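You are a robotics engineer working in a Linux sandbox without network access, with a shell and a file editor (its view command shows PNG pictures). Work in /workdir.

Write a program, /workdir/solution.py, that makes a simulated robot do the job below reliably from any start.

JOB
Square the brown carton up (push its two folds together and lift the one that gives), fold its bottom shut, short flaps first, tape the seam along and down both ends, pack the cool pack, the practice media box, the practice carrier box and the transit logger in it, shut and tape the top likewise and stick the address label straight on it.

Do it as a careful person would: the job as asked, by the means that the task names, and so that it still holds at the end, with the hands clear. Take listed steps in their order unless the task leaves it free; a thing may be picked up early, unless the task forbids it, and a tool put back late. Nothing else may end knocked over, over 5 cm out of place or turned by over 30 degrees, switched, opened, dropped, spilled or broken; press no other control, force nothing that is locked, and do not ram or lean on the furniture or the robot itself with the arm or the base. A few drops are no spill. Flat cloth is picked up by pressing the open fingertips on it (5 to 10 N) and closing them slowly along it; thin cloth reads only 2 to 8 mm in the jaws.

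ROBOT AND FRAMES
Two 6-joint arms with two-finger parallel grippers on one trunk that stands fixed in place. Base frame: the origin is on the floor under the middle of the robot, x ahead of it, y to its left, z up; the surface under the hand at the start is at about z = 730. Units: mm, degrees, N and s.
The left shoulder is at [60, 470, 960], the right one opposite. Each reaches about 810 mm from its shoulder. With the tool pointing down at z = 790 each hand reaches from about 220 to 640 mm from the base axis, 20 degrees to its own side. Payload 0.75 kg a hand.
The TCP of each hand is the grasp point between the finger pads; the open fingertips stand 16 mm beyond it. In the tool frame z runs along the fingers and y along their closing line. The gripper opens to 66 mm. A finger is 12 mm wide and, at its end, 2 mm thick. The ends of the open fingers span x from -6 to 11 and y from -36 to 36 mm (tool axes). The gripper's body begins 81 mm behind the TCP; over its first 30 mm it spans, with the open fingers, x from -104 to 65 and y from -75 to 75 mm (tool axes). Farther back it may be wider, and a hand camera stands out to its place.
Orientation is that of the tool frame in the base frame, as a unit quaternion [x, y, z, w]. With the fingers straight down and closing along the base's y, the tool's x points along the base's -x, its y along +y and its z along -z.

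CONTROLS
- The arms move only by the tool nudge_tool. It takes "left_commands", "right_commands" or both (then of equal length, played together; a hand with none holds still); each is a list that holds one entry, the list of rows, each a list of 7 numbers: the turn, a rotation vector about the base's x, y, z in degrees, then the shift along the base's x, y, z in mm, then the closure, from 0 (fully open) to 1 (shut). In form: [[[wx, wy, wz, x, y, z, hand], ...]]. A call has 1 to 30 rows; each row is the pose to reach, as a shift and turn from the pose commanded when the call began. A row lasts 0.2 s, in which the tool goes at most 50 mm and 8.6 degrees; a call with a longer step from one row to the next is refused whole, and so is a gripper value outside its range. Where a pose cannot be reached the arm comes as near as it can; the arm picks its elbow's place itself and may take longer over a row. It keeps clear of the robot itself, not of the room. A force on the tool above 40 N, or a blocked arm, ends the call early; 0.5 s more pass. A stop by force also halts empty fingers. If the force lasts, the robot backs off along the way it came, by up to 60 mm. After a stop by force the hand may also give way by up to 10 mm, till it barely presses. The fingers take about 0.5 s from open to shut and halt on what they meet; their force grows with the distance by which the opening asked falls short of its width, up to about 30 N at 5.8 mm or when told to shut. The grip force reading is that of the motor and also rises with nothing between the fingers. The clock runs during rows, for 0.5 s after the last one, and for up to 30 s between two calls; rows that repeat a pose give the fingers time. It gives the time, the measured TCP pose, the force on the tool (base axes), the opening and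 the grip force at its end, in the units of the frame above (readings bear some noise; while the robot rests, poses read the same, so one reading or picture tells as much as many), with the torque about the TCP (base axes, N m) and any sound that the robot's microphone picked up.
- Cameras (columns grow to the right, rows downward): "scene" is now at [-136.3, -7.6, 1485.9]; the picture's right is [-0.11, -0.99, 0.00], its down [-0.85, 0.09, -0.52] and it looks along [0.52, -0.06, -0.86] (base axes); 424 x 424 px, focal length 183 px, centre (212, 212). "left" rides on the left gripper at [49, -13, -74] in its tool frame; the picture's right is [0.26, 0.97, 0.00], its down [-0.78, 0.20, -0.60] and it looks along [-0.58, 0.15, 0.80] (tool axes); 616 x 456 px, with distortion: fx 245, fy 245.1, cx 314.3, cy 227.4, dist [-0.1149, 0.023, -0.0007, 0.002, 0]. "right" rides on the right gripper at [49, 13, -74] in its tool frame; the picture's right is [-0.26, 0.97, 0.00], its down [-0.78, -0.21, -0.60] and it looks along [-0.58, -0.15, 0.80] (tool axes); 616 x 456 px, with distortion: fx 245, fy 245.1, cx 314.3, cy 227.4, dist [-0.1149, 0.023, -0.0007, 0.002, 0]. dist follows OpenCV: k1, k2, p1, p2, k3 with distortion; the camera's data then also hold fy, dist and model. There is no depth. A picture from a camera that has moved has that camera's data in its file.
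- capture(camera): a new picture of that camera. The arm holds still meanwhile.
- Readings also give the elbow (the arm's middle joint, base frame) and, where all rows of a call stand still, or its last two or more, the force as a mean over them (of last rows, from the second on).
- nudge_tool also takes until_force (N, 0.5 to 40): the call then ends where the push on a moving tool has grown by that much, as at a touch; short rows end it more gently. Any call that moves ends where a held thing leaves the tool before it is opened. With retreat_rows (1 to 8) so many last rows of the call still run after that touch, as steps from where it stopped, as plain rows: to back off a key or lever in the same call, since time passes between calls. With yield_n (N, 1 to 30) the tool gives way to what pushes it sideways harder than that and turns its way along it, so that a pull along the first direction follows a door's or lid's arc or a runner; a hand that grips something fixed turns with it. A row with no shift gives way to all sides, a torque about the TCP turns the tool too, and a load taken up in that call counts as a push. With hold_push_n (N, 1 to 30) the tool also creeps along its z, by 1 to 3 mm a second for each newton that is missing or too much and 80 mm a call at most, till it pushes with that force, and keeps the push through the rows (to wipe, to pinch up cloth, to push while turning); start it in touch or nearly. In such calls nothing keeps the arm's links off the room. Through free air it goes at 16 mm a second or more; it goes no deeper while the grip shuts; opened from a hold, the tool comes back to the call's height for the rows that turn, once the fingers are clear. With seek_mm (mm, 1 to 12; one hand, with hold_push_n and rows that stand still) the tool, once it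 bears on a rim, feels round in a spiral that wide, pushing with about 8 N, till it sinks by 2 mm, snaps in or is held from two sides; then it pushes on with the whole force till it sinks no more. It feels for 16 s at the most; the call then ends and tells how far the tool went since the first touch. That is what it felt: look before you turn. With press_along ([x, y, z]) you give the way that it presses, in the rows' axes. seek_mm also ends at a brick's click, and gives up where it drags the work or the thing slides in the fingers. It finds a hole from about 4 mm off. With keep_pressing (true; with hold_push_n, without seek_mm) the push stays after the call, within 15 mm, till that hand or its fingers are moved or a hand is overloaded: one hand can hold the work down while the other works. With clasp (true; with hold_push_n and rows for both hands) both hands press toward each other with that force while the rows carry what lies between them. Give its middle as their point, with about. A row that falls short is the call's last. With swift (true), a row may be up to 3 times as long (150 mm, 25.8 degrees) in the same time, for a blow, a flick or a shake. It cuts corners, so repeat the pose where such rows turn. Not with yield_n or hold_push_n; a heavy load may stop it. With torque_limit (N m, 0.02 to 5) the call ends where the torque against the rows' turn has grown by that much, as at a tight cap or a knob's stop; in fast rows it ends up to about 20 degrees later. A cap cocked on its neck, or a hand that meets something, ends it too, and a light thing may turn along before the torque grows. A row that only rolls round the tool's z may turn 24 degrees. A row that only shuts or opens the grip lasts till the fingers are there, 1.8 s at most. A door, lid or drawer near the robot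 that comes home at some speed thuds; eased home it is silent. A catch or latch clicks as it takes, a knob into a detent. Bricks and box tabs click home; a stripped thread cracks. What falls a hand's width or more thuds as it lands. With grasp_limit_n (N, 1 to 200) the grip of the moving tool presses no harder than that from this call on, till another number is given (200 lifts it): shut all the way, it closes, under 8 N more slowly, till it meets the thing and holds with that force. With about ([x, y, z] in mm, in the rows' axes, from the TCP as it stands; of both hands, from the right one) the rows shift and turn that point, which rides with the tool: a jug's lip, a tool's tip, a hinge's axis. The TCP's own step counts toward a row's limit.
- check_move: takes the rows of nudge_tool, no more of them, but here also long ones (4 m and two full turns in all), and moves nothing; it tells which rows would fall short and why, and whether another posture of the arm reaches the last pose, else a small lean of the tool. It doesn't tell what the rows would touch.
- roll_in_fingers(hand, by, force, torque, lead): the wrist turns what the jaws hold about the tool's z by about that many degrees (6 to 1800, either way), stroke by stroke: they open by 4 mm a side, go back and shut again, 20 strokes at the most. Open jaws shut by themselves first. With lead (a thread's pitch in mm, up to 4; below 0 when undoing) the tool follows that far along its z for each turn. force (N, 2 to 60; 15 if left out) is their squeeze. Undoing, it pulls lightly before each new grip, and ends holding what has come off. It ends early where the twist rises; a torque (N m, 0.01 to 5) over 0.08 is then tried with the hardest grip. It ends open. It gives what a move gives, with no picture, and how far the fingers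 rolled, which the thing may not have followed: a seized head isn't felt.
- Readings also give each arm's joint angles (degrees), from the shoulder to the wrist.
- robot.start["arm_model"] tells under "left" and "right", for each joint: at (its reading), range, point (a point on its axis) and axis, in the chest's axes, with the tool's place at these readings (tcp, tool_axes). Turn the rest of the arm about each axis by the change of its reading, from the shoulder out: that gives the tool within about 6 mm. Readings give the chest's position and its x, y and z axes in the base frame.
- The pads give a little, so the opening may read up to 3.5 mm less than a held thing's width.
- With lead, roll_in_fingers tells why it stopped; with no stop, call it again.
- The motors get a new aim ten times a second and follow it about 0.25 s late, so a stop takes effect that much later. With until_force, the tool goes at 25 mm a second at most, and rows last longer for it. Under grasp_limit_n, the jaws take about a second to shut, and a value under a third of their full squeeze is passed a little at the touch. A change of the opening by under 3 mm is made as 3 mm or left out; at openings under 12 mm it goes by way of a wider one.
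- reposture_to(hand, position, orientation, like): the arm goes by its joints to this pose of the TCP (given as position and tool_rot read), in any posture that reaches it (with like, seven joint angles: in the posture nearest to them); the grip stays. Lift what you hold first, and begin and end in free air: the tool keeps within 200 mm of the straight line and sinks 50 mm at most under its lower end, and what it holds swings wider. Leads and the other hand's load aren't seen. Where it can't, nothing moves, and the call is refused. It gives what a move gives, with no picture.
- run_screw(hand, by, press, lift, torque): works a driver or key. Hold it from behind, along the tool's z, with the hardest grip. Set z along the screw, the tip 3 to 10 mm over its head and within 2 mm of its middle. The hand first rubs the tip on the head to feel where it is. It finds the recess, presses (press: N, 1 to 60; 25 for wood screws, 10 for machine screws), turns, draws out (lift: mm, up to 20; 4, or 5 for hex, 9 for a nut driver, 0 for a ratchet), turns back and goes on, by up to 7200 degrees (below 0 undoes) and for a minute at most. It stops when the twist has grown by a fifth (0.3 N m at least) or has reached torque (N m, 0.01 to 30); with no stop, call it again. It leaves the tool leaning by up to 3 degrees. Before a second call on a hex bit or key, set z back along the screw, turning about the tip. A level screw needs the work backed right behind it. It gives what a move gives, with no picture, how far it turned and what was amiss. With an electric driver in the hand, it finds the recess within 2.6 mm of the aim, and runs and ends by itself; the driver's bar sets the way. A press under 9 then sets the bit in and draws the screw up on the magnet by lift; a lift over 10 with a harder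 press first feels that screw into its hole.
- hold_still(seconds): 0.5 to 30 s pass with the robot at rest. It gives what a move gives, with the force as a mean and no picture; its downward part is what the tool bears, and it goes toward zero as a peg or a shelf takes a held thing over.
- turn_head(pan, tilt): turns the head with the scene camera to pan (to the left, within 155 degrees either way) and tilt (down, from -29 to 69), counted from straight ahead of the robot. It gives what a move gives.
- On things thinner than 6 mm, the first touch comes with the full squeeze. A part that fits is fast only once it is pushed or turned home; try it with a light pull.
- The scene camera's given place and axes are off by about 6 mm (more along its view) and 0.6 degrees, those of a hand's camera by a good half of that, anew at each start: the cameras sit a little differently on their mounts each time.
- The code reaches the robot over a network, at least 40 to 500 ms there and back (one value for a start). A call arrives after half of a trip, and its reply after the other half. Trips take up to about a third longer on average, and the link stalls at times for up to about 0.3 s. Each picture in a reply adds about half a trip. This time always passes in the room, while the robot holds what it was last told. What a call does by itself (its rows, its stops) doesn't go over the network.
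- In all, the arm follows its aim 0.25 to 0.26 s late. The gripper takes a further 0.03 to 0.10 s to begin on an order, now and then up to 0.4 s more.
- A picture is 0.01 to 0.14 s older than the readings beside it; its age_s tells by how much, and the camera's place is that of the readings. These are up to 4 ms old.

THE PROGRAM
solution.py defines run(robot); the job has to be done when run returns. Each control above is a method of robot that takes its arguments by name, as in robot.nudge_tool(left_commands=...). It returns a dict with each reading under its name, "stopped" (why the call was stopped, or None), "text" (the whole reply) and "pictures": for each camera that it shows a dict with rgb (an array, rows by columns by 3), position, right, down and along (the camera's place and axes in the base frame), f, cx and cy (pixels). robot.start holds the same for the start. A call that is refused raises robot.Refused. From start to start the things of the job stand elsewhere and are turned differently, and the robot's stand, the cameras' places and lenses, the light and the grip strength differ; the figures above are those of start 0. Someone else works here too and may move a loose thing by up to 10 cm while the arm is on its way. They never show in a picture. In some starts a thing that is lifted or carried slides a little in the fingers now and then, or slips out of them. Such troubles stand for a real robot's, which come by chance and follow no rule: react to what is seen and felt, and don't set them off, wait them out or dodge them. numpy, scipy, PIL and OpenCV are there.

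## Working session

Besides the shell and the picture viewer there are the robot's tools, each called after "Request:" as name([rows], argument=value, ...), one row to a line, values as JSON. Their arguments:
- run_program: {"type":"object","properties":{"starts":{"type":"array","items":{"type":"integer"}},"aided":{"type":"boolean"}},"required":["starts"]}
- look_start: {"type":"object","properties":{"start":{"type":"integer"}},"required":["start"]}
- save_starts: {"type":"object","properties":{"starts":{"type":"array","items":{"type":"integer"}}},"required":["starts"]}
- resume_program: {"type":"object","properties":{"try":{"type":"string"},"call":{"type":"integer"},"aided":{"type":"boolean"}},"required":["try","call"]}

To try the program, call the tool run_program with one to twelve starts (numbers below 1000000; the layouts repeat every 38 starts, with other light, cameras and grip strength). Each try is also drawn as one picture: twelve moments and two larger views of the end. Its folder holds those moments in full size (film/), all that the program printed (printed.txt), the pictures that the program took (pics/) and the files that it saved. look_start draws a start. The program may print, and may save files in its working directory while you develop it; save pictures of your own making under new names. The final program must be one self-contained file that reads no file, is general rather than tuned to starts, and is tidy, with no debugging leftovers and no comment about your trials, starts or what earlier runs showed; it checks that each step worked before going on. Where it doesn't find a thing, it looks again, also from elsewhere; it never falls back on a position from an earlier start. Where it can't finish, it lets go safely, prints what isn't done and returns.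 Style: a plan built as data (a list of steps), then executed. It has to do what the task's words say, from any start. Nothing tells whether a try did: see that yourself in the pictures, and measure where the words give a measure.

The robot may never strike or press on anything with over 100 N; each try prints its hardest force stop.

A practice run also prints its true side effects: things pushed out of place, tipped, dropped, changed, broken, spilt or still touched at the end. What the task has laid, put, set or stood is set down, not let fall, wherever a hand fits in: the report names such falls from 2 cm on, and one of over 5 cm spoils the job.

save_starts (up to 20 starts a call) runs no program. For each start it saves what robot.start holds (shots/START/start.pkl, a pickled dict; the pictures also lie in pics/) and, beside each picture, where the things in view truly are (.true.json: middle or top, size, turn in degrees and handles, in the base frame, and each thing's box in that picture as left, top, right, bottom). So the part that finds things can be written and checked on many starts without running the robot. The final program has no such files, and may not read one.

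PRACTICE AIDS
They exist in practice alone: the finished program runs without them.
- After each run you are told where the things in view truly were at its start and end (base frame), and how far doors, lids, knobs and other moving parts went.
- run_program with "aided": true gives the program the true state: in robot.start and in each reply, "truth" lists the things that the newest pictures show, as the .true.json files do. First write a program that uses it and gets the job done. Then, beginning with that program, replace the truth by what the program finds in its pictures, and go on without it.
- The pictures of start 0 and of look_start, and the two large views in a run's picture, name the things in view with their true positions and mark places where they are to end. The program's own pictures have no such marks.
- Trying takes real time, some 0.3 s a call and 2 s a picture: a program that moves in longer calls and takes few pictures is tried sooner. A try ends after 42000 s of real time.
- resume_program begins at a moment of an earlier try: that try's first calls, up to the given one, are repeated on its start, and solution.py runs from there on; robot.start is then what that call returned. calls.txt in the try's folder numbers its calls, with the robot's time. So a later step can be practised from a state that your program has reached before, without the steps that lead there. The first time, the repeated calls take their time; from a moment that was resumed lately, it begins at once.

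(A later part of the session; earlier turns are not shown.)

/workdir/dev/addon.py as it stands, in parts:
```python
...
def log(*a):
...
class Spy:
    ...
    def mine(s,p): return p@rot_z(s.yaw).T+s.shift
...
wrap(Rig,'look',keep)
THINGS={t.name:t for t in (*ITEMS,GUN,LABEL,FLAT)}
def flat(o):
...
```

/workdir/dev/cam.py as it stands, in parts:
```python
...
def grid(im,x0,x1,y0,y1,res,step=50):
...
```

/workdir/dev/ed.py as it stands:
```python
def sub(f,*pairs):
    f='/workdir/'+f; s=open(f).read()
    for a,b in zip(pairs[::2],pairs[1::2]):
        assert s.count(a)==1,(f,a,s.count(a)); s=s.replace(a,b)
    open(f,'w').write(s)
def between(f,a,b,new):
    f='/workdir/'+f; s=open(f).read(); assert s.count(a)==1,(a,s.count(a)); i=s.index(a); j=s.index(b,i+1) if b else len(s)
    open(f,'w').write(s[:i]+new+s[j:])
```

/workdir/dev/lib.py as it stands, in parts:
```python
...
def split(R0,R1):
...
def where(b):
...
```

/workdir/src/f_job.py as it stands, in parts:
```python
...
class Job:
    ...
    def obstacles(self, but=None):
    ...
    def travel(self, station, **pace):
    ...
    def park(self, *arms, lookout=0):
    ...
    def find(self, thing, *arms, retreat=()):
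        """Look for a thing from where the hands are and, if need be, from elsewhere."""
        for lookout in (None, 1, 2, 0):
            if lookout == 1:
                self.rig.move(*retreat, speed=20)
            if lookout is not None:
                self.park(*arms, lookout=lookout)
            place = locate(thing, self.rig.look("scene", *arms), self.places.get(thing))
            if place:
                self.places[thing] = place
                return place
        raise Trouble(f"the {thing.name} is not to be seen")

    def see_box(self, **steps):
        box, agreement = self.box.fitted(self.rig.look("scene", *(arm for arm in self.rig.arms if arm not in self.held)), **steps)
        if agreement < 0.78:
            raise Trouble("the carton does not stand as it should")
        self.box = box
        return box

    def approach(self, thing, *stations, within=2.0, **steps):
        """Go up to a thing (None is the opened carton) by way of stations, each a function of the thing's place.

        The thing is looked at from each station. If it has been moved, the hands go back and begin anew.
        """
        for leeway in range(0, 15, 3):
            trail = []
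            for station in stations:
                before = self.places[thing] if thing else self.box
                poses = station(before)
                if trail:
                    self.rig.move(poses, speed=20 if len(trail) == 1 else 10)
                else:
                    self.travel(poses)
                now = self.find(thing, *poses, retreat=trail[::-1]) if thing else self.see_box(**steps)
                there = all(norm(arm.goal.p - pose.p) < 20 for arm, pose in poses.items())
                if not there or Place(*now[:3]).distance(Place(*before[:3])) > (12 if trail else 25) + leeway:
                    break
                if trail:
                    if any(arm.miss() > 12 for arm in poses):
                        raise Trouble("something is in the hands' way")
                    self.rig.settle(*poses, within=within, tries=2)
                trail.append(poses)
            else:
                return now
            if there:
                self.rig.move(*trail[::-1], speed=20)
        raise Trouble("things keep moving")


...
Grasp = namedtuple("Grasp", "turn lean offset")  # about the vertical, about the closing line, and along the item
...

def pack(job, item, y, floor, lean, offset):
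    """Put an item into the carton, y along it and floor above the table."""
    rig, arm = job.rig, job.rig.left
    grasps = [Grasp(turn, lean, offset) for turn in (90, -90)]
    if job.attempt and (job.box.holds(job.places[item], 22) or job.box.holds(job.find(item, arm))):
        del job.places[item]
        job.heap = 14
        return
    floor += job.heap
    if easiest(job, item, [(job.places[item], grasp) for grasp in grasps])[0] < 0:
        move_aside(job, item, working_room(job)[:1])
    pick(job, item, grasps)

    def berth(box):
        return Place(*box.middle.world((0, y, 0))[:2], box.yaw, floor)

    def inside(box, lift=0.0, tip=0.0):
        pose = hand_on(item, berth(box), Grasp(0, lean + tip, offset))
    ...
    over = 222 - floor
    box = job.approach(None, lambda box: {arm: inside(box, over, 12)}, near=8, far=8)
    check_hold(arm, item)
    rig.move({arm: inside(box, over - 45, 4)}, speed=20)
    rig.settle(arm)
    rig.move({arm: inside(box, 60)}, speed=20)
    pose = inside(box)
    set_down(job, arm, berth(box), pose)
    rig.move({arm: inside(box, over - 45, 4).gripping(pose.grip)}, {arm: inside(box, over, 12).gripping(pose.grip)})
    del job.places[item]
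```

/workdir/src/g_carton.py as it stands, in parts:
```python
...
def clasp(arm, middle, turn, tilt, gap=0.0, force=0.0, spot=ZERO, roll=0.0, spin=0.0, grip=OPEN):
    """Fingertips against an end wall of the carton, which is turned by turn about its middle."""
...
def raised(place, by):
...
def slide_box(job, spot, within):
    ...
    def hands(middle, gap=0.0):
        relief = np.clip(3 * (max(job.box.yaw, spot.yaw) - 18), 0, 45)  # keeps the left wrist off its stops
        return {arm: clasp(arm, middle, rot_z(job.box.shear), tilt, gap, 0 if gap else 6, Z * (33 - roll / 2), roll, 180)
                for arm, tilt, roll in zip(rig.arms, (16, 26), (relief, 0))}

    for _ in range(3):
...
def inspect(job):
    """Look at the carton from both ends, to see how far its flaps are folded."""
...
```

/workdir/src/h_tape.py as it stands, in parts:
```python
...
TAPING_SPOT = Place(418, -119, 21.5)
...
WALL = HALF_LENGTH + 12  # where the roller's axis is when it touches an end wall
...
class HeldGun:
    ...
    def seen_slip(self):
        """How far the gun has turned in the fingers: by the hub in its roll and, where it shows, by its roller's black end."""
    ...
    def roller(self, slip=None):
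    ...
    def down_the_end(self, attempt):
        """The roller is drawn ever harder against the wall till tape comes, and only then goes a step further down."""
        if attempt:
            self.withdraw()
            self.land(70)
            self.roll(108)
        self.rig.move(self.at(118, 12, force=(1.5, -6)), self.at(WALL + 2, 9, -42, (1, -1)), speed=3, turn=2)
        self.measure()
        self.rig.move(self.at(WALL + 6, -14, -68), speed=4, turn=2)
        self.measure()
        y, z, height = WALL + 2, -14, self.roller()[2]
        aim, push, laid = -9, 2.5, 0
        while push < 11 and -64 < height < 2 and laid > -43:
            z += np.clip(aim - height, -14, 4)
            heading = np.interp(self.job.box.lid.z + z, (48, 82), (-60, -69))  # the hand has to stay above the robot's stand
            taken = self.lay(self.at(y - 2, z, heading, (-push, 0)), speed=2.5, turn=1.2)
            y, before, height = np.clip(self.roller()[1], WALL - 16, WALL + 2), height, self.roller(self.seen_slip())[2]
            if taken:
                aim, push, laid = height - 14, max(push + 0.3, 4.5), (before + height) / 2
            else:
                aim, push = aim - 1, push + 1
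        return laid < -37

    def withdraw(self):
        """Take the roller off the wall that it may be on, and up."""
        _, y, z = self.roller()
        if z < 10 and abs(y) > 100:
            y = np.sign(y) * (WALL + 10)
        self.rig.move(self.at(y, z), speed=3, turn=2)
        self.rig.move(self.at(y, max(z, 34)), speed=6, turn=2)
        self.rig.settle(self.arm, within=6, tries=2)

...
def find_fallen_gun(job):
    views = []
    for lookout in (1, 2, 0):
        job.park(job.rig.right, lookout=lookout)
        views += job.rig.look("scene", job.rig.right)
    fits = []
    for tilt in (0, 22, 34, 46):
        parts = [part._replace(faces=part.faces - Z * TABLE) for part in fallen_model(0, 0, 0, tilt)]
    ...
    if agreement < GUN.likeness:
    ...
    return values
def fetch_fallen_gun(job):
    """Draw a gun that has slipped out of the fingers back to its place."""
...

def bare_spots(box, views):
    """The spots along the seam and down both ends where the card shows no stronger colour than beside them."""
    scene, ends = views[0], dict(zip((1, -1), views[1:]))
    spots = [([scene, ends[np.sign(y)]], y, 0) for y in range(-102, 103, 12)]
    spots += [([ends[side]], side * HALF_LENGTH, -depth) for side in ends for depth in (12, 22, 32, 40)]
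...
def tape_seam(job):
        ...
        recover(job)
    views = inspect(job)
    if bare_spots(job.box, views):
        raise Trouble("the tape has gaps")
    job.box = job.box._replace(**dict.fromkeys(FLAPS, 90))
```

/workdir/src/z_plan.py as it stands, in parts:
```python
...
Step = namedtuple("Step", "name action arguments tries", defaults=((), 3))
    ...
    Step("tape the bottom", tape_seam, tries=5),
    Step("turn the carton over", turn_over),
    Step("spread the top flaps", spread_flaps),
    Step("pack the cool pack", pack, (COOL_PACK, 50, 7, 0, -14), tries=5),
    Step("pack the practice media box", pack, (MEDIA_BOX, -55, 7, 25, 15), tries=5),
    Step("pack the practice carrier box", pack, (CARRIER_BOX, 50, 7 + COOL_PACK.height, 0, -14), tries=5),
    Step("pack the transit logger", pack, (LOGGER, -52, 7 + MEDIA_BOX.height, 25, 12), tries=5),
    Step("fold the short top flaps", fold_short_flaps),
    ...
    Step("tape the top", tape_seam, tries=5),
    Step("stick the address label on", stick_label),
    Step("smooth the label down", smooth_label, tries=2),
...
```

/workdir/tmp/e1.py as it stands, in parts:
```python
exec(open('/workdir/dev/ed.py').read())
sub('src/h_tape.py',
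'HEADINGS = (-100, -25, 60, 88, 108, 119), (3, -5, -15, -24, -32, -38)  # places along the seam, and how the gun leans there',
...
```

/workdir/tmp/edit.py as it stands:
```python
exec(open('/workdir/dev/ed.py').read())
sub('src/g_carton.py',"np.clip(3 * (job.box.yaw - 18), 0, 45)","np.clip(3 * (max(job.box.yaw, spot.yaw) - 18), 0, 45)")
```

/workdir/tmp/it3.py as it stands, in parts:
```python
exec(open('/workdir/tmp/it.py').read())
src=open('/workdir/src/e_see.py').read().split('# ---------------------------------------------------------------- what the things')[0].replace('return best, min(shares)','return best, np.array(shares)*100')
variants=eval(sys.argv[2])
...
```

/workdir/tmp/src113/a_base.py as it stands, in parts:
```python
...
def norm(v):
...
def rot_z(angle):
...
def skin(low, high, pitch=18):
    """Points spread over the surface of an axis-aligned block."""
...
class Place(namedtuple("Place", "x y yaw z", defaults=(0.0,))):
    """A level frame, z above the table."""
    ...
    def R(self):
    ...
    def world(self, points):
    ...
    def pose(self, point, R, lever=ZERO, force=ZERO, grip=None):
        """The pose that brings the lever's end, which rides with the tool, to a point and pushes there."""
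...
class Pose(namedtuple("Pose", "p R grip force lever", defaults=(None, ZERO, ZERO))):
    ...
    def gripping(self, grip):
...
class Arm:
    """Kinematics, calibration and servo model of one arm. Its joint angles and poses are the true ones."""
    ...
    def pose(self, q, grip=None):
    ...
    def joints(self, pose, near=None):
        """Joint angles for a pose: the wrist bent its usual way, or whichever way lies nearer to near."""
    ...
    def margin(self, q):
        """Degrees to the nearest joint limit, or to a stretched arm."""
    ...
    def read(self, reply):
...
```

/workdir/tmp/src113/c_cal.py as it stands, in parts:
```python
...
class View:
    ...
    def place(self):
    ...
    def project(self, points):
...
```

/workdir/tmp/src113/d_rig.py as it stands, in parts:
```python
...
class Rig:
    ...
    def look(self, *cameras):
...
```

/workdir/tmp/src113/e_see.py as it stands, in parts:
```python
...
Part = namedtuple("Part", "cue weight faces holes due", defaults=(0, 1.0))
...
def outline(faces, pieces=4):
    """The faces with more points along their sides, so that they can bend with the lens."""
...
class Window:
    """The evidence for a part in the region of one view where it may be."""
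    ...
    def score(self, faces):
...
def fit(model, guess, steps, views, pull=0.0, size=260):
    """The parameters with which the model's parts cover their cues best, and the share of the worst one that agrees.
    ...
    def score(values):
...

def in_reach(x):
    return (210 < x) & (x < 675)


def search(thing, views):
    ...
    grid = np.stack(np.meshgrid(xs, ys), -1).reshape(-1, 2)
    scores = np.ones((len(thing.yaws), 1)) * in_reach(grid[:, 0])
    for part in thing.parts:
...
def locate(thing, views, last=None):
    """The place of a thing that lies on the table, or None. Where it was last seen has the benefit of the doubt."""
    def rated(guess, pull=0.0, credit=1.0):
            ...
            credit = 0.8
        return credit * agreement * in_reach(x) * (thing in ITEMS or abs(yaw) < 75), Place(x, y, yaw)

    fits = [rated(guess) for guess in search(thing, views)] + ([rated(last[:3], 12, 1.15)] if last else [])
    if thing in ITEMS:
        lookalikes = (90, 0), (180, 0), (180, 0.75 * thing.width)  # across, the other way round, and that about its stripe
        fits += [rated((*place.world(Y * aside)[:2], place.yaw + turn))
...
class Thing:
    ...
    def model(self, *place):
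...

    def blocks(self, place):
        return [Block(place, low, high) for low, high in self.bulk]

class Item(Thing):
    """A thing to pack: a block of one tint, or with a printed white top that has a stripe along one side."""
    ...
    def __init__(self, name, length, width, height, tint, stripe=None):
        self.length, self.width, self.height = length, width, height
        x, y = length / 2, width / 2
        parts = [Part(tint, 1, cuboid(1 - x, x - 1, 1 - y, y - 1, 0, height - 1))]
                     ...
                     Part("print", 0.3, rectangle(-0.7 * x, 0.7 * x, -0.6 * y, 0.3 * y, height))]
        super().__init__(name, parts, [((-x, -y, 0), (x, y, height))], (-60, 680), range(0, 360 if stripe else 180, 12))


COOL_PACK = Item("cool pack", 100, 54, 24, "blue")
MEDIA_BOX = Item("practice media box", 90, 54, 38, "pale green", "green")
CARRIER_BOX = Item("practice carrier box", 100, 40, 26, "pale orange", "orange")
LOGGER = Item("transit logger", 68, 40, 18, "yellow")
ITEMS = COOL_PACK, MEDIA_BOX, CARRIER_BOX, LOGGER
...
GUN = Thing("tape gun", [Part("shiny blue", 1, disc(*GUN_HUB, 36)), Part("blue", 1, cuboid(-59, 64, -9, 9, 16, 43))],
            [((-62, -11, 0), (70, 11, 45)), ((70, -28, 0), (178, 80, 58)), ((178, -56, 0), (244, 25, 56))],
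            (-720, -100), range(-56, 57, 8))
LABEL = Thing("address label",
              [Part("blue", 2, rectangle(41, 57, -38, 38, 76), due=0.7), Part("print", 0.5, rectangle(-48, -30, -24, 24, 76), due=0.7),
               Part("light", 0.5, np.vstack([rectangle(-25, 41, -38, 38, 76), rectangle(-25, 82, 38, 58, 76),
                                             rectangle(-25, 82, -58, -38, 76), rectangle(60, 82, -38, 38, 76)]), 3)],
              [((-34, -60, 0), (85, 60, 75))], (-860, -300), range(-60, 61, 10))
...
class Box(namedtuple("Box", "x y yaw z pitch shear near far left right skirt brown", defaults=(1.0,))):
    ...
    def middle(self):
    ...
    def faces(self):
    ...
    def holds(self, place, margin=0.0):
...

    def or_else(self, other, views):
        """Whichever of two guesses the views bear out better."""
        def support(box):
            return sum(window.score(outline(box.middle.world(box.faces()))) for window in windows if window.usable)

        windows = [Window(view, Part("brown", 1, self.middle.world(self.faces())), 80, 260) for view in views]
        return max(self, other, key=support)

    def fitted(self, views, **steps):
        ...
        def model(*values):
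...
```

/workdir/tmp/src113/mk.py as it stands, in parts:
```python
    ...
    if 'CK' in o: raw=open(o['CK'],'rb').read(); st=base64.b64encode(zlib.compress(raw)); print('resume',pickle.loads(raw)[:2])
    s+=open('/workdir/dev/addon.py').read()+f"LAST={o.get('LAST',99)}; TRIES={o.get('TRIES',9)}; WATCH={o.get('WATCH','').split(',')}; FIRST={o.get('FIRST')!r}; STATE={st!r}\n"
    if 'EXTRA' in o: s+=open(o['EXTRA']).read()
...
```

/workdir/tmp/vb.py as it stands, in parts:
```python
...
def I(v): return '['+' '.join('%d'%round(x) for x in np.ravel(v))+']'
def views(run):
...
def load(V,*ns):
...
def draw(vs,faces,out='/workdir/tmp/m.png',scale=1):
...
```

```bash
cd /workdir && grep -n -A3 "def distance\|def margin" src/a_base.py; for f in runs/1{13,14,17}_start*/log.txt; do grep -B1 "^  bare" $f | grep "box" | awk '{printf "%s%s %s %s| ", "", $2,$3,$4}'; done; echo; cat > tmp/a.py <<'E'
exec(open('/workdir/tmp/vb.py').read())
L,Rr=Arm('left'),Arm('right')
for b in ((418,-119,21.5),(440,-122,29),(458,-124,36),(457,-131,40),(470,-130,46),(480,-135,52),(430,-150,25),(400,-140,10)):
    m=Place(*b,126); relief=np.clip(3*(max(b[2],21.5)-18),0,45); out=[]
    for z in (126,52.5):
      m=m._replace(z=z)
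      for arm,tilt,roll in ((L,16,relief),(Rr,26,0),(Rr,26+relief/2,0),(Rr,26+relief*.7,0),(Rr,26+relief/2,-relief/2)):
        r=[]
        for up,gap in ((70,55),(0,22),(0,0)):
            p=clasp(arm,raised(m,up),np.eye(3),tilt,gap,0,Z*(33-abs(roll)/2),roll,180); q=arm.joints(p)
            r.append(min(arm.margin(q),99)-norm(arm.pose(q).p-p.p))
        out.append(I(r))
    print(b,*out)
E
python3 tmp/a.py
```

```text
118:    def distance(self, other):
119-        return np.hypot(self.x - other.x, self.y - other.y) + 100 * np.radians(abs(self.aligned(other).yaw - other.yaw))
120-
121-
--
225:    def margin(self, q):
226-        """Degrees to the nearest joint limit, or to a stretched arm."""
227-        read = q - self.encoder_error
228-        return min((read - JOINT_RANGE[:, 0]).min(), (JOINT_RANGE[:, 1] - read).min(), q[2] - ELBOW_KINK - 16)
[404 -116 22| [405 -121 20| [408 -124 20| [410 -128 22| [413 -131 21| [402 -119 20| [402 -115 19| [405 -116 20| [406 -114 20| [402 -118 19| [403 -115 18| [404 -115 21| [403 -117 19| [402 -120 20| [403 -122 18| [404 -115 21| [406 -114 20| [404 -118 20| [402 -115 19| [401 -119 20| [410 -114 20| [407 -119 19| [400 -118 18| [402 -121 17| [409 -114 22| [404 -115 19| [402 -120 20| [400 -117 20| [404 -117 18| [408 -116 22| [395 -111 18| [414 -118 20| [404 -115 19| [405 -116 20| [410 -113 22| [406 -117 20| [403 -114 19| [400 -115 20| [406 -118 20| [405 -117 19| [410 -114 22| [401 -118 20| [406 -117 20| [401 -120 19| [410 -112 21| [404 -118 20| [410 -111 22| [403 -116 18| [403 -117 19| [402 -121 20| [424 -115 23| [424 -117 21| [428 -117 26| [420 -119 20| [428 -118 24| [423 -116 22| [428 -111 24| [429 -111 24| [424 -114 23| [425 -112 21| [422 -115 22| [425 -113 21| [458 -126 36| [428 -113 23| [428 -114 24| [422 -115 20| [419 -120 19| 
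(418, -119, 21.5) [32 23 25] [30 30 31] [33 33 34] [33 34 34] [36 34 35] [21 17 18] [28 21 22] [31 24 25] [32 25 26] [32 25 26]
(440, -122, 29) [27 22 23] [19 19 21] [25 26 28] [27 29 30] [35 32 34] [22 19 19] [16 11 12] [23 19 21] [26 22 23] [30 24 25]
(458, -124, 36) [14 12 13] [-23 2 7] [-13 16 18] [-8 20 22] [29 28 30] [11 10 11] [-17 -6 -1] [5 10 13] [12 15 17] [24 20 22]
(457, -131, 40) [1 1 2] [-43 -19 -7] [-30 3 12] [-23 11 17] [22 24 27] [0 1 1] [-37 -24 -12] [-16 5 9] [-6 11 14] [20 17 19]
(470, -130, 46) [5 2 1] [-86 -60 -48] [-69 -38 -27] [-60 -28 -17] [-17 13 17] [3 1 0] [-80 -65 -52] [-56 -32 -21] [-44 -19 -8] [-4 7 11]
(480, -135, 52) [21 16 15] [-124 -96 -82] [-103 -70 -57] [-92 -58 -45] [-54 -21 -7] [17 13 13] [-118 -101 -86] [-91 -65 -52] [-77 -50 -37] [-43 -18 -3]
(430, -150, 25) [30 23 24] [23 26 27] [27 30 32] [29 32 33] [34 33 34] [23 20 20] [23 17 18] [28 22 24] [30 24 26] [31 25 26]
(400, -140, 10) [47 36 34] [40 39 39] [43 42 43] [44 44 45] [45 36 37] [34 25 23] [38 29 29] [41 32 33] [42 34 34] [34 25 26]
```

```bash
cd /workdir && cp -r src tmp/src117 && cat > tmp/e.py <<'E'
exec(open('dev/ed.py').read())
sub('src/g_carton.py','''        return {arm: clasp(arm, middle, rot_z(job.box.shear), tilt, gap, 0 if gap else 6, Z * (33 - roll / 2), roll, 180)
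                for arm, tilt, roll in zip(rig.arms, (16, 26), (relief, 0))}
''','''        stretch = 0.7 * max(relief - 12, 0)  # and the right one within its reach
        return {arm: clasp(arm, middle, rot_z(job.box.shear), tilt, gap, 0 if gap else 6, Z * (33 - abs(roll) / 2), roll, 180)
                for arm, tilt, roll in zip(rig.arms, (16, 26 + stretch), (relief, -stretch))}
''')
sub('src/h_tape.py','''        aim, push, laid = -9, 2.5, 0
        while push < 11 and -64 < height < 2 and laid > -43:
''','''        x, aim, push, most, laid = 0, -9, 2.5, 11, 0
        while push < most and abs(x) < 25 and -64 < height < 2 and laid > -45:
''','''            y, before, height = np.clip(self.roller()[1], WALL - 16, WALL + 2), height, self.roller(self.seen_slip())[2]
            if taken:
                aim, push, laid = height - 14, max(push + 0.3, 4.5), (before + height) / 2
            else:
                aim, push = aim - 1, push + 1
        return laid < -37
''','''            x, _, height = self.roller(self.seen_slip())
            y = np.clip(self.roller()[1], WALL - 16, WALL + 2)
            if taken:
                aim, push, laid = max(height - 14, -51), max(push + 0.3, 4.5), height
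                most = min(most, push + 2.5) if laid < -35 else most
            else:
                aim, push = aim - 1, push + 1
        return laid < -35
''','''        if z < 10 and abs(y) > 100:''','''        if z < 10 and abs(y) > 100 + min(z, 0):''',
'''def bare_spots(box, views):
    """The spots along the seam and down both ends where the card shows no stronger colour than beside them."""
    scene, ends = views[0], dict(zip((1, -1), views[1:]))
''','''def bare_spots(job):
    """The spots along the seam and down both ends where the card shows no stronger colour than beside them."""
    scene, *hands = inspect(job)
    box, ends = job.box, dict(zip((1, -1), hands))
''','''    views = inspect(job)
    if bare_spots(job.box, views):
''','''    if all(bare_spots(job) for _ in range(2)):  # the first look is askew if the carton has shifted
''')
sub('src/e_see.py','''def in_reach(x):
    return (210 < x) & (x < 675)
''','''def support(parts, views):
    """By how many square mm the views speak more for the parts than against them."""
    windows = [(Window(view, part, 30, 260), part) for view in views for part in parts]
    return sum(window.score(outline(part.faces)) for window, part in windows if window.usable)


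def blot_out(faces, views):
    """Blacken what the views show of the faces, so that it is not taken for something else."""
    for view in views:
        view.rgb = view.rgb.copy()
        for face in outline(faces):
            if ((face - view.p) @ view.R[:, 2]).min() > 5:
                cv2.fillPoly(view.rgb, [view.project(face).clip(-3000, 3000).astype(np.int32)], (0, 0, 0))


def in_reach(x, y):
    return (210 < x) & (x < np.where(y > 340, 750, 675))
''','in_reach(grid[:, 0])','in_reach(*grid.T)','in_reach(x) * (thing in ITEMS or','in_reach(x, y) * (isinstance(thing, Item) or',
'    if thing in ITEMS:\n','    if isinstance(thing, Item):\n',
'self.length, self.width, self.height = length, width, height\n','self.length, self.width, self.height, self.tint, self.stripe = length, width, height, tint, stripe\n',
'''range(0, 360 if stripe else 180, 12))
''','''range(0, 360 if stripe else 180, 12))

    def tumbled(self):
        """What it looks like upside down, and on its side."""
        return [Item(self.name, self.length, *section, self.tint) for section in itertools.permutations((self.width, self.height))]
''')
E
python3 tmp/e.py; cat > tmp/a.py <<'E'
exec(open('/workdir/tmp/vb.py').read())
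import time
def test(run,ns,items=ITEMS):
    V=views(run); vs=load(V,*ns); box=vs[0].box
    blot_out(box.middle.world(box.faces()*1.1),vs)
    for item in items:
        T={}; [T.update(v.T) for v in vs]; t=T.get(item.name)
        o=[run,item.name[-11:],t and I((*vs[0].mine(t['centre'])[:2],t['yaw'],t['tilt']))]; t0=time.time()
        for s in ([item] if item.stripe else [])+item.tumbled():
            p=locate(s,vs)
            o.append(p and f"{s.width}:{I(p[:3])} a{fit(s.model,p[:3],(1,1,1),vs,size=170)[1]:.2f} s{support(s.model(*p[:3]),vs):.0f}")
        print(*o,'%.0fs'%(time.time()-t0))
    return vs
test('117_start199',(415,416,418,419,421,422))
test('117_start190',(484,485,487,488,490,491))
V=views('117_start119'); print([(n,v.who[0]) for n,v in V.items() if 410<n<445])
E
python3 tmp/a.py; grep -n -A16 "^== 12" runs/117_start119/log.txt | cut -c1-110
```

```text
117_start199 cool pack [357 48 -85 0] 54:[361 52 267] a0.77 s706 24:[367 65 136] a0.71 s429 0s
117_start199 e media box [449 262 6 90] None 54:[450 262 356] a0.72 s3710 38:[449 262 366] a0.94 s6824 1s
117_start199 carrier box [348 381 0 0] 40:[348 380 0] a0.73 s8549 40:[394 -39 222] a0.99 s5201 26:[391 -36 214] a0.99 s4811 1s
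117_start199 nsit logger [637 275 -65 0] 40:[638 276 295] a0.88 s2960 18:[628 275 113] a0.84 s2452 0s
117_start190 cool pack None None None 1s
117_start190 e media box [367 -40 95 0] 54:[364 -17 91] a0.48 s1687 54:[319 -88 97] a0.84 s336 38:[327 -87 -83] a0.90 s436 1s
117_start190 carrier box [359 64 94 0] 40:[378 70 95] a0.77 s871 40:[432 -14 308] a0.90 s2177 26:[383 127 180] a0.93 s740 1s
117_start190 nsit logger [692 415 -157 0] 40:[695 416 384] a0.88 s4661 18:[683 416 222] a0.75 s2880 0s
[(417, 'pick'), (418, 'pick'), (420, 'pick'), (421, 'pick'), (424, 'pick'), (425, 'pick'), (427, 'pick'), (428, 'pick'), (430, 'pick'), (431, 'pick'), (433, 'pick'), (434, 'pick'), (436, 'pick'), (437, 'pick'), (439, 'pick'), (440, 'pick'), (442, 'pick'), (443, 'pick')]
318:== 12 pack the practice carrier box call 415 clock 601 08:02:13
319-416 606 t pick:1103 l[455 392 85]e[0 0 0]g58 r[368 -176 162]e[0 0 2]  
320-  find practice carrier box [443 400 143] T[444 399 143 13 0]
321-419 608 m pick:1103 l[456 392 43]e[1 0 1]g58 r[368 -176 162]e[0 0 2]  
322-422 610 m pick:1103 l[456 393 86]e[0 1 1]g58 r[368 -176 162]e[0 0 2]  
323-423 612 t pick:1103 l[415 257 273]e[0 0 -1] r[368 -176 162]e[0 0 2]  
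324-  find practice carrier box [377 -16 340] T[401 454 143 13 0]
325-426 616 t pick:1103 l[408 -13 94]e[18 8 9]g57 r[371 -178 162]e[2 -2 2]  
326-428 616 m pick:1103 l[408 -13 94]e[18 8 9]g57 r[371 -178 162]e[2 -2 2]  
327-429 620 t pick:1103 l[413 256 272]e[-2 0 -1] r[370 -176 162]e[1 -1 2]  
328-  find practice carrier box [247 -18 101] T[401 454 143 13 0]
329-432 624 t pick:1103 l[250 -38 101]e[0 -6 15]g56 r[369 -176 162]e[1 -1 2]  
330-  find practice carrier box [251 -5 144] T[401 454 143 13 0]
331-434 624 m pick:1103 l[250 -38 101]e[0 -6 15]g56 r[369 -176 162]e[1 -1 2]  
332-435 630 t pick:1103 l[240 4 87]e[0 1 2]g58 r[369 -176 162]e[1 -1 2]  
333-  find practice carrier box [279 -62 354] T[401 454 143 13 0]
334-437 630 m pick:1103 l[240 4 87]e[0 1 2]g58 r[369 -176 162]e[1 -1 2]  
```

```bash
cd /workdir && sed -i '/^test(/d;/^V=views/d' tmp/a.py && cp tmp/a.py tmp/it.py && cat >> tmp/a.py <<'E'
vs=test('117_start199',(415,416,418,419,421,422),[CARRIER_BOX])
draw([vs[0],vs[1],vs[3]],[]); a=np.array(Image.open('tmp/m.png'))
vs=test('117_start119',(420,421),[CARRIER_BOX])+test('117_start119',(424,425),[CARRIER_BOX])
draw([vs[0],vs[1],vs[3]],[]); Image.fromarray(np.vstack([a,np.array(Image.open('tmp/m.png'))])).resize((1242,684)).save('tmp/m.png')
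E
python3 tmp/a.py
```

```text
117_start199 carrier box [348 381 0 0] 40:[348 380 0] a0.73 s8549 40:[394 -39 222] a0.99 s5201 26:[391 -36 214] a0.99 s4811 1s
117_start119 carrier box [405 449 143 0] None 40:[412 99 285] a0.91 s473 26:[407 96 282] a0.92 s473 1s
117_start119 carrier box [401 454 143 0] 40:[378 -4 299] a0.52 s448 40:[425 14 264] a0.93 s1371 26:[420 -3 128] a0.93 s1566 1s
```

View /workdir/tmp/m.png

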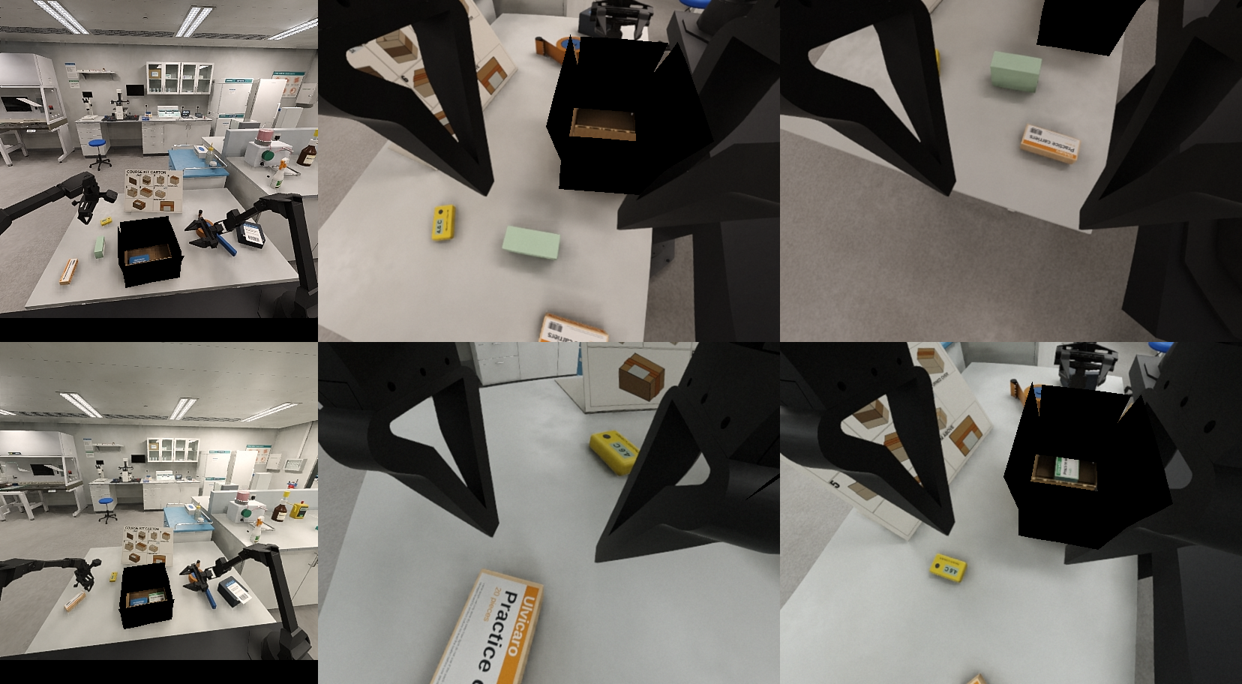

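```bash
cd /workdir && cat > tmp/e.py <<'E'
exec(open('dev/ed.py').read())
between('src/e_see.py','def blot_out','def in_reach','')
sub('src/e_see.py','''    def or_else(self, other, views):
        """Whichever of two guesses the views bear out better."""
        def support(box):
            return sum(window.score(outline(box.middle.world(box.faces()))) for window in windows if window.usable)

        windows = [Window(view, Part("brown", 1, self.middle.world(self.faces())), 80, 260) for view in views]
        return max(self, other, key=support)
''','''    def blotted_out(self, views):
        """The views with the carton blackened, so that it is not taken for something else."""
        points = self.middle.world(outline(self.faces() * 1.1).reshape(-1, 3))
        for view in views:
            ahead = points[(points - view.p) @ view.R[:, 2] > 30]
            if len(ahead):
                view.rgb = cv2.fillConvexPoly(view.rgb.copy(), cv2.convexHull(view.project(ahead).astype(np.int32)), (0, 0, 0))
        return views

    def or_else(self, other, views):
        """Whichever of two guesses the views bear out better."""
        windows = [Window(view, Part("brown", 1, self.middle.world(self.faces())), 80, 260) for view in views]
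        return max(self, other, key=lambda box: support(windows, box.middle.world(box.faces())))
''','''def support(parts, views):
    """By how many square mm the views speak more for the parts than against them."""
    windows = [(Window(view, part, 30, 260), part) for view in views for part in parts]
    return sum(window.score(outline(part.faces)) for window, part in windows if window.usable)
''','''def support(windows, faces):
    """By how many square mm the windows speak more for the faces than against them."""
    return sum(window.score(outline(faces)) for window in windows if window.usable)
''','''    def blocks(self, place):
''','''    def likelihood(self, place, views):
        return sum(support([Window(view, part, 30, 260) for view in views], part.faces) for part in self.model(*place[:3]))

    def blocks(self, place):
''')
E
python3 tmp/e.py; grep -n -B3 -A3 "^def in_reach" src/e_see.py; sed -i 's/blot_out(box.middle.world(box.faces()\*1.1),vs)/box.blotted_out(vs)/; s/support(s.model(\*p\[:3\]),vs)/s.likelihood(p,vs)/' tmp/it.py; cp tmp/it.py tmp/a.py; cat >> tmp/a.py <<'E'
test('117_start199',(415,416,418,419,421,422))
test('117_start190',(484,485,487,488,490,491))
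test('117_start119',(420,421),[CARRIER_BOX]);test('117_start119',(424,425),[CARRIER_BOX])
for run in sorted(glob.glob('runs/11[34]_start*')):
    run=run[5:]; V=views(run); n0=[int(l.split()[-4]) for l in open(f'runs/{run}/log.txt') if l.startswith('== 10')]
    if not n0: continue
    ns=[n for n,v in V.items() if n>n0[0] and v.who[0]=='pick']
    if run[:3]=='113': test(run,ns[:2]+ns[6:8],[MEDIA_BOX,CARRIER_BOX,LOGGER]); test(run,ns[:2],[COOL_PACK])
E
python3 tmp/a.py | sed 's/_start/ /'
```

```text
149-    return sum(window.score(outline(faces)) for window in windows if window.usable)
150-
151-
152:def in_reach(x, y):
153-    return (210 < x) & (x < np.where(y > 340, 750, 675))
154-
155-
117 199 cool pack [357 48 -85 0] None None 0s
117 199 e media box [449 262 6 90] None 54:[450 262 356] a0.72 s3710 38:[449 262 366] a0.94 s6824 1s
117 199 carrier box [348 381 0 0] 40:[348 380 0] a0.73 s8549 40:[641 265 -61] a0.56 s819 26:[636 264 119] a0.57 s949 1s
117 199 nsit logger [637 275 -65 0] 40:[638 276 295] a0.88 s2960 18:[628 275 113] a0.84 s2452 0s
117 190 cool pack None None None 0s
117 190 e media box [367 -40 95 0] None None None 2s
117 190 carrier box [359 64 94 0] None 40:[696 418 383] a0.57 s1106 26:[674 412 210] a0.51 s155 1s
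117 190 nsit logger [692 415 -157 0] 40:[695 416 384] a0.88 s4661 18:[683 416 222] a0.75 s2880 0s
117 119 carrier box [405 449 143 0] None None None 0s
117 119 carrier box [401 454 143 0] None 40:[563 260 178] a0.52 s179 26:[673 -113 -91] a0.88 s1680 1s
113 119 e media box [297 376 -179 0] 54:[298 377 180] a0.56 s4229 54:[298 375 183] a0.41 s-1968 38:[298 364 366] a0.44 s-977 1s
113 119 carrier box [444 399 143 0] 40:[446 398 143] a0.57 s2820 40:[662 -50 165] a0.79 s250 26:[650 -43 -17] a0.82 s227 1s
113 119 nsit logger [553 259 180 0] 40:[554 257 1] a0.76 s192 18:[545 253 343] a0.68 s148 0s
113 119 cool pack [569 381 -89 0] 54:[569 380 270] a0.92 s5686 24:[570 383 82] a0.79 s2121 0s
113 122 e media box [266 434 133 0] 54:[266 434 134] a0.64 s4319 None None 1s
113 122 carrier box [573 426 90 0] 40:[573 427 90] a0.66 s2679 40:[671 120 178] a0.67 s222 26:[557 426 257] a0.54 s405 1s
113 122 nsit logger [555 276 -90 0] 40:[554 275 274] a0.86 s602 18:[544 274 96] a0.83 s514 0s
113 122 cool pack [432 391 11 0] 54:[431 390 191] a0.94 s6739 24:[417 377 11] a0.88 s2814 0s
113 155 e media box [366 386 -106 0] 54:[369 388 253] a0.57 s4100 54:[370 389 253] a0.42 s-1582 38:[426 377 78] a0.27 s-9069 1s
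113 155 carrier box [507 363 136 0] 40:[511 364 135] a0.48 s4671 40:[443 254 -74] a0.62 s1752 26:[447 264 298] a0.54 s491 1s
113 155 nsit logger [434 270 107 0] 40:[437 272 286] a0.92 s3947 18:[446 272 281] a0.76 s2106 0s
113 155 cool pack [568 259 1 0] 54:[571 261 360] a0.94 s5810 24:[590 271 178] a0.74 s1805 0s
113 159 e media box [383 367 134 0] 54:[384 366 133] a0.50 s3450 None None 1s
113 159 carrier box [571 338 -135 0] None 40:[533 436 224] a0.80 s4129 None 1s
113 159 nsit logger [507 422 -51 0] 40:[508 421 307] a0.95 s5692 18:[501 411 301] a0.86 s4264 0s
113 159 cool pack [450 262 135 0] 54:[450 260 136] a0.93 s6084 24:[431 263 317] a0.86 s2536 0s
113 161 e media box [491 405 -81 0] 54:[492 404 280] a0.56 s6855 54:[492 406 100] a0.41 s-2760 None 1s
113 161 carrier box [351 382 0 0] 40:[351 380 1] a0.71 s6779 40:[668 274 11] a0.55 s483 26:[652 268 149] a0.51 s96 1s
113 161 nsit logger [638 276 -65 0] 40:[639 276 -65] a0.89 s2723 18:[627 272 116] a0.73 s1732 0s
113 161 cool pack [491 259 1 0] 54:[491 258 180] a0.95 s6613 24:[493 247 360] a0.82 s2545 0s
113 163 e media box [549 395 0 0] 54:[549 396 1] a0.47 s2787 None None 1s
113 163 carrier box [455 280 89 0] 40:[454 280 89] a0.60 s2900 40:[410 384 240] a0.87 s5214 26:[402 379 292] a0.72 s3002 1s
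113 163 nsit logger [402 369 -120 0] 40:[400 370 240] a0.96 s5805 18:[410 368 240] a0.91 s4436 0s
113 163 cool pack [559 260 -131 0] 54:[558 260 50] a0.91 s4844 24:[559 278 229] a0.86 s2011 0s
113 165 e media box [283 454 -33 0] 54:[284 453 328] a0.60 s5614 54:[283 455 328] a0.41 s-2224 38:[298 455 147] a0.36 s-2926 1s
113 165 carrier box [532 439 89 0] 40:[532 439 90] a0.60 s1896 40:[394 444 143] a0.69 s839 26:[398 440 144] a0.65 s607 1s
113 165 nsit logger [402 442 143 0] 40:[401 442 144] a0.95 s1207 18:[395 436 138] a0.91 s588 0s
113 165 cool pack [549 288 89 0] 54:[549 288 270] a0.94 s6080 24:[550 290 258] a0.80 s2404 0s
113 167 e media box [397 305 -2 0] 54:[401 305 -2] a0.72 s4445 54:[400 308 178] a0.41 s-1897 38:[401 314 180] a0.38 s-2467 1s
113 167 carrier box [380 259 -2 0] None 40:[284 318 4] a0.41 s-875 26:[287 314 4] a0.44 s-407 1s
113 167 nsit logger [307 321 1 0] 40:[306 321 182] a0.57 s520 18:[297 310 367] a0.67 s679 0s
113 167 cool pack [562 242 115 0] 54:[566 242 114] a0.95 s6481 24:[576 231 -48] a0.79 s2157 0s
113 168 e media box [284 333 -175 0] 54:[282 335 185] a0.61 s7219 54:[283 334 186] a0.38 s-3830 38:[301 327 196] a0.37 s-3405 1s
113 168 carrier box [470 326 -92 0] 40:[470 334 269] a0.50 s2796 40:[570 332 267] a0.83 s4354 26:[600 379 200] a0.82 s3672 1s
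113 168 nsit logger [571 349 90 0] 40:[573 350 88] a0.89 s4809 18:[561 343 270] a0.87 s3768 0s
113 168 cool pack [403 354 96 0] 54:[403 356 97] a0.95 s6697 24:[396 356 276] a0.84 s2881 0s
113 56 e media box [495 511 -47 0] 54:[495 510 313] a0.57 s5041 54:[494 514 132] a0.39 s-2389 None 1s
113 56 carrier box [491 279 168 0] 40:[490 276 167] a0.67 s2326 40:[329 362 266] a0.70 s5400 None 1s
113 56 nsit logger [329 378 -90 0] 40:[327 378 268] a0.84 s7057 18:[334 378 95] a0.70 s3940 0s
113 56 cool pack [415 394 -87 0] 54:[415 394 92] a0.94 s6148 24:[416 393 85] a0.81 s2371 0s
113 95 e media box [415 422 166 0] 54:[416 422 165] a0.44 s7217 None None 1s
113 95 carrier box [545 427 1 0] None 40:[536 309 295] a0.62 s1511 26:[640 32 350] a0.61 s214 1s
113 95 nsit logger [536 325 -61 0] 40:[537 324 299] a0.84 s2645 18:[526 322 114] a0.67 s1342 0s
113 95 cool pack [307 379 -90 0] 54:[308 380 270] a0.92 s5561 24:[297 378 268] a0.81 s2305 0s
```

```bash
cd /workdir && grep -n -A14 "^class Block" src/a_base.py; grep -n "ITEMS\|gun_fell\|heap\|moved_aside" src/*.py; sed -n '/^def sliding_way/,/^def buckle/p' src/g_carton.py | head -16; sed -n '/^def open_up/,/^def square_up/p' src/g_carton.py
```

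```text
122:class Block(namedtuple("Block", "place low high")):
123-    """An obstacle, given by two corners in a frame on the table."""
124-
125-    def gap(self, points):
126-        local = self.place.local(points)
127-        outside = np.maximum(vec(*self.low) - local, local - self.high)
128-        return (np.linalg.norm(np.maximum(outside, 0), axis=1) + np.minimum(outside.max(1), 0)).min()
129-
130-
131-class Pose(namedtuple("Pose", "p R grip force lever", defaults=(None, ZERO, ZERO))):
132-    """A pose of the TCP, the closure, and the force that the tool is to exert at a point in tool axes."""
133-
134-    @property
135-    def tip(self):
136-        return self.p + self.R[:, 2] * FINGER
src/e_see.py:258:ITEMS = COOL_PACK, MEDIA_BOX, CARRIER_BOX, LOGGER
src/f_job.py:24:        self.moved_aside = set()
src/f_job.py:28:        self.gun_fell = False
src/f_job.py:29:        self.heap = 0  # how much higher than planned things may lie in the carton
src/f_job.py:110:    for thing, arm in [(FLAT, rig.left), (GUN, rig.right), (LABEL, rig.right), *((item, rig.left) for item in ITEMS)]:
src/f_job.py:120:    job.table_edge = max(job.places[item].y + item.width / 2 for item in ITEMS) + 35
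src/f_job.py:149:    for other in [other for other in ITEMS if other in job.places and other is not item]:
src/f_job.py:239:    job.moved_aside.add(item)
src/f_job.py:251:    for item in sorted(ITEMS, key=lambda item: -item.height):
src/f_job.py:253:        if depth > (25 if item in job.moved_aside else 4):
src/f_job.py:263:        job.heap = 14
src/f_job.py:265:    floor += job.heap
src/h_tape.py:296:    job.gun_fell = False
src/z_plan.py:42:            job.gun_fell |= thing is GUN
src/z_plan.py:56:    if job.gun_fell:
def sliding_way(job):
    """Places through which the flat carton gets to its spot without brushing the tape gun."""
    start = job.places[FLAT]
    gun = job.places[GUN].world(np.vstack([disc(124, 27, 5, 53)[0], skin((-62, 0, 5), (70, 11, 5))]))
    way = [start]
    for share in np.linspace(0, 1, 7)[1:]:
        place = start.toward(job.flat_spot, share)
        while FLAT.blocks(place)[0].gap(gun) < 8:
            place = place._replace(y=place.y + 3)
        way.append(place)
    return way


def slide_flat(job):
    rig = job.rig

def open_up(job):
    """Raise the fold that has given till the carton stays open."""
    rig, (left, right) = job.rig, job.rig.arms

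    def fold(angle, push=0.0, off=ZERO):
        c, s = cos_sin(angle)
        return {right: flat.tip(heel + (0, 150 * (1 - c), 150 * s - angle / 10) + off, sideways(right, 0), Y * push)}

    if not job.box:
        slide_flat(job)
        flat, pin, heel = buckle(job)
        del job.places[FLAT]
        job.box = Box(*flat.world((0, pin[1] - 195, 0))[:2], flat.yaw, 0, -90, -64, 0, 0, 0, 0, ON_FLAPS).resting()
        rig.move({left: flat.tip(pin, sideways(left, 28), (0, -1, -5)), **fold(38, 2)}, speed=8)
        rig.move(*(fold(angle, 1) for angle in (45, 56, 67, 80, 67, 56, 45)), speed=12)
        rig.move({left: flat.tip(pin + (0, 15, 40), sideways(left, 28)), **fold(45, off=(0, -45, 15))}, speed=12)
    job.box, agreement = job.box.fitted(rig.look("scene", *rig.arms), shear=8)
    if job.box.shear < -74 or agreement < 0.85:
        job.box, job.places[FLAT] = None, job.flat_spot
        raise Trouble("the carton has stayed flat")


def square_up(job):
```

```bash
cd /workdir && cat > tmp/e.py <<'E'
exec(open('dev/ed.py').read())
between('src/e_see.py','    def blotted_out','    def or_else','')
sub('src/e_see.py','''def in_reach(x, y):''','''def blot_out(points, views):
    """Blacken the region that the points span, so that what is there is not taken for something else."""
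    for view in views:
        ahead = points[(points - view.p) @ view.R[:, 2] > 30]
        if len(ahead):
            view.rgb = cv2.fillConvexPoly(view.rgb.copy(), cv2.convexHull(view.project(ahead).astype(np.int32)), (0, 0, 0))


def in_reach(x, y):''','self.tint, self.stripe = length, width, height, tint, stripe','self.tint = length, width, height, tint',
'ITEMS = COOL_PACK, MEDIA_BOX, CARRIER_BOX, LOGGER','ITEMS = {item.name: item for item in (COOL_PACK, MEDIA_BOX, CARRIER_BOX, LOGGER)}')
sub('src/f_job.py','''        self.gun_fell = False
        self.heap = 0  # how much higher than planned things may lie in the carton
''','''        self.items = dict(ITEMS)  # as they lie now
        self.fallen = None  # what has slipped out of the fingers and has yet to be found
        self.floors = [7, 7]  # how high the right and the left half of the carton are filled
''','''            place = locate(thing, self.rig.look("scene", *arms), self.places.get(thing))
''','''            views = self.rig.look("scene", *arms)
            if self.box and isinstance(thing, Item):
                blot_out(self.box.middle.world(outline(self.box.faces() * 1.1).reshape(-1, 3)), views)
            place = locate(thing, views, self.places.get(thing))
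''','''    def see_box(self''','''    def look_around(self, arm):
        views = []
        for lookout in (1, 2, 0):
            self.park(arm, lookout=lookout)
            views += self.rig.look("scene", arm)
        return views

    def see_box(self''','''                    self.travel(poses)
''','''                    self.travel(poses, speed=30 if self.held else 42)
''','for item in ITEMS)]:','for item in ITEMS.values())]:','item.width / 2 for item in ITEMS) + 35','item.width / 2 for item in ITEMS.values()) + 35',
'[other for other in ITEMS if other in job.places','[other for other in job.items.values() if other in job.places','sorted(ITEMS, key','sorted(job.items.values(), key',
'''def pack(job, item, y, floor, lean, offset):
    """Put an item into the carton, y along it and floor above the table."""
    rig, arm = job.rig, job.rig.left
    grasps = [Grasp(turn, lean, offset) for turn in (90, -90)]
    if job.attempt and (job.box.holds(job.places[item], 22) or job.box.holds(job.find(item, arm))):
        del job.places[item]
        job.heap = 14
        return
    floor += job.heap
''','''def find_fallen_item(job):
    """See where an item that has slipped out of the fingers has come to rest, and on which face."""
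    item, job.fallen = job.fallen, None
    views, upright = job.look_around(job.rig.left), ITEMS[item.name]
    place = job.places.pop(item)
    for block in job.obstacles():
        blot_out(block.place.world(skin(block.low, block.high, 60)), views)
    found = {shape: locate(shape, views, place) for shape in (upright, *upright.tumbled())}
    likelihoods = {shape: shape.likelihood(spot, views) if spot else 0 for shape, spot in found.items()}
    if max(likelihoods.values()) > 800:
        job.items[item.name] = item = max(found, key=likelihoods.get)
        place = found[item]
    elif job.box and job.box.holds(place, -60):
        place = job.box.middle
    job.places[item] = place


def pack(job, kind, y, lean, offset):
    """Put an item into the carton, at y along it."""
    item = job.items[kind.name]
    if not job.box.holds(job.places[item], 22):
        put_in(job, item, y, job.floors[y > 0], lean, offset)
    else:  # it may lie anywhere in there
        job.floors[y < 0] += 14
    job.floors[y > 0] += item.height
    del job.places[item]


def put_in(job, item, y, floor, lean, offset):
    rig, arm = job.rig, job.rig.left
    grasps = [Grasp(turn, lean, offset) for turn in (90, -90)]
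''','''.gripping(pose.grip)})
    del job.places[item]
''','''.gripping(pose.grip)})
''')
sub('src/h_tape.py','''    views = []
    for lookout in (1, 2, 0):
        job.park(job.rig.right, lookout=lookout)
        views += job.rig.look("scene", job.rig.right)
    fits = []
''','''    views, fits = job.look_around(job.rig.right), []
''','    job.gun_fell = False\n','    job.fallen = None\n')
sub('src/z_plan.py','job.gun_fell |= thing is GUN','job.fallen = None if thing is LABEL else thing','''    if job.gun_fell:
        fetch_fallen_gun(job)
''','''    if job.fallen is GUN:
        fetch_fallen_gun(job)
    elif job.fallen:
        find_fallen_item(job)
''','(COOL_PACK, 50, 7, 0, -14)','(COOL_PACK, 50, 0, -14)','(MEDIA_BOX, -55, 7, 25, 15)','(MEDIA_BOX, -55, 25, 15)','(CARRIER_BOX, 50, 7 + COOL_PACK.height, 0, -14)','(CARRIER_BOX, 50, 0, -14)','(LOGGER, -52, 7 + MEDIA_BOX.height, 25, 12)','(LOGGER, -52, 25, 12)',
'''    Step("turn the carton over"''','''    Step("bring the carton back if it has shifted", slide_box, (TAPING_SPOT, 35)),
    Step("turn the carton over"''','''    Step("stick the address label on"''','''    Step("bring the carton back if it has shifted again", slide_box, (TAPING_SPOT, 35)),
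    Step("stick the address label on"''')
sub('dev/addon.py','(*ITEMS,GUN','(*ITEMS.values(),GUN')
E
python3 tmp/e.py; python3 src/mk.py dev TRIES=5; sed -n '/^def find_fallen_item/,$p' src/f_job.py | tail -32; grep -n "^== 1[13] \|^== 7" runs/117_start{199,190,201}/log.txt; grep -n -A8 "^def skin" src/a_base.py
```

```text
    item = job.items[kind.name]
    if not job.box.holds(job.places[item], 22):
        put_in(job, item, y, job.floors[y > 0], lean, offset)
    else:  # it may lie anywhere in there
        job.floors[y < 0] += 14
    job.floors[y > 0] += item.height
    del job.places[item]


def put_in(job, item, y, floor, lean, offset):
    rig, arm = job.rig, job.rig.left
    grasps = [Grasp(turn, lean, offset) for turn in (90, -90)]
    if easiest(job, item, [(job.places[item], grasp) for grasp in grasps])[0] < 0:
        move_aside(job, item, working_room(job)[:1])
    pick(job, item, grasps)

    def berth(box):
        return Place(*box.middle.world((0, y, 0))[:2], box.yaw, floor)

    def inside(box, lift=0.0, tip=0.0):
        pose = hand_on(item, berth(box), Grasp(0, lean + tip, offset))
        return pose.shifted(Z * lift).gripping(SHUT) if lift else pose

    over = 222 - floor
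    box = job.approach(None, lambda box: {arm: inside(box, over, 12)}, near=8, far=8)
    check_hold(arm, item)
    rig.move({arm: inside(box, over - 45, 4)}, speed=20)
    rig.settle(arm)
    rig.move({arm: inside(box, 60)}, speed=20)
    pose = inside(box)
    set_down(job, arm, berth(box), pose)
    rig.move({arm: inside(box, over - 45, 4).gripping(pose.grip)}, {arm: inside(box, over, 12).gripping(pose.grip)})
runs/117_start199/log.txt:136:== 7 tape the bottom call 192 clock 255 07:54:04
runs/117_start199/log.txt:292:== 11 pack the practice media box call 386 clock 547 08:01:09
runs/117_start190/log.txt:121:== 7 tape the bottom call 170 clock 230 07:53:48
runs/117_start190/log.txt:280:== 11 pack the practice media box call 364 clock 518 08:00:49
runs/117_start190/log.txt:349:== 13 pack the transit logger call 453 clock 630 08:02:45
runs/117_start201/log.txt:156:== 7 tape the bottom call 223 clock 372 07:55:40
83:def skin(low, high, pitch=18):
84-    """Points spread over the surface of an axis-aligned block."""
85-    axes = [np.linspace(a, b, int(abs(b - a) / pitch) + 2) for a, b in zip(low, high)]
86-    points = np.array(list(itertools.product(*axes)))
87-    return points[(np.isclose(points, low) | np.isclose(points, high)).any(1)]
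88-
89-
90-class Place(namedtuple("Place", "x y yaw z", defaults=(0.0,))):
91-    """A level frame, z above the table."""
```

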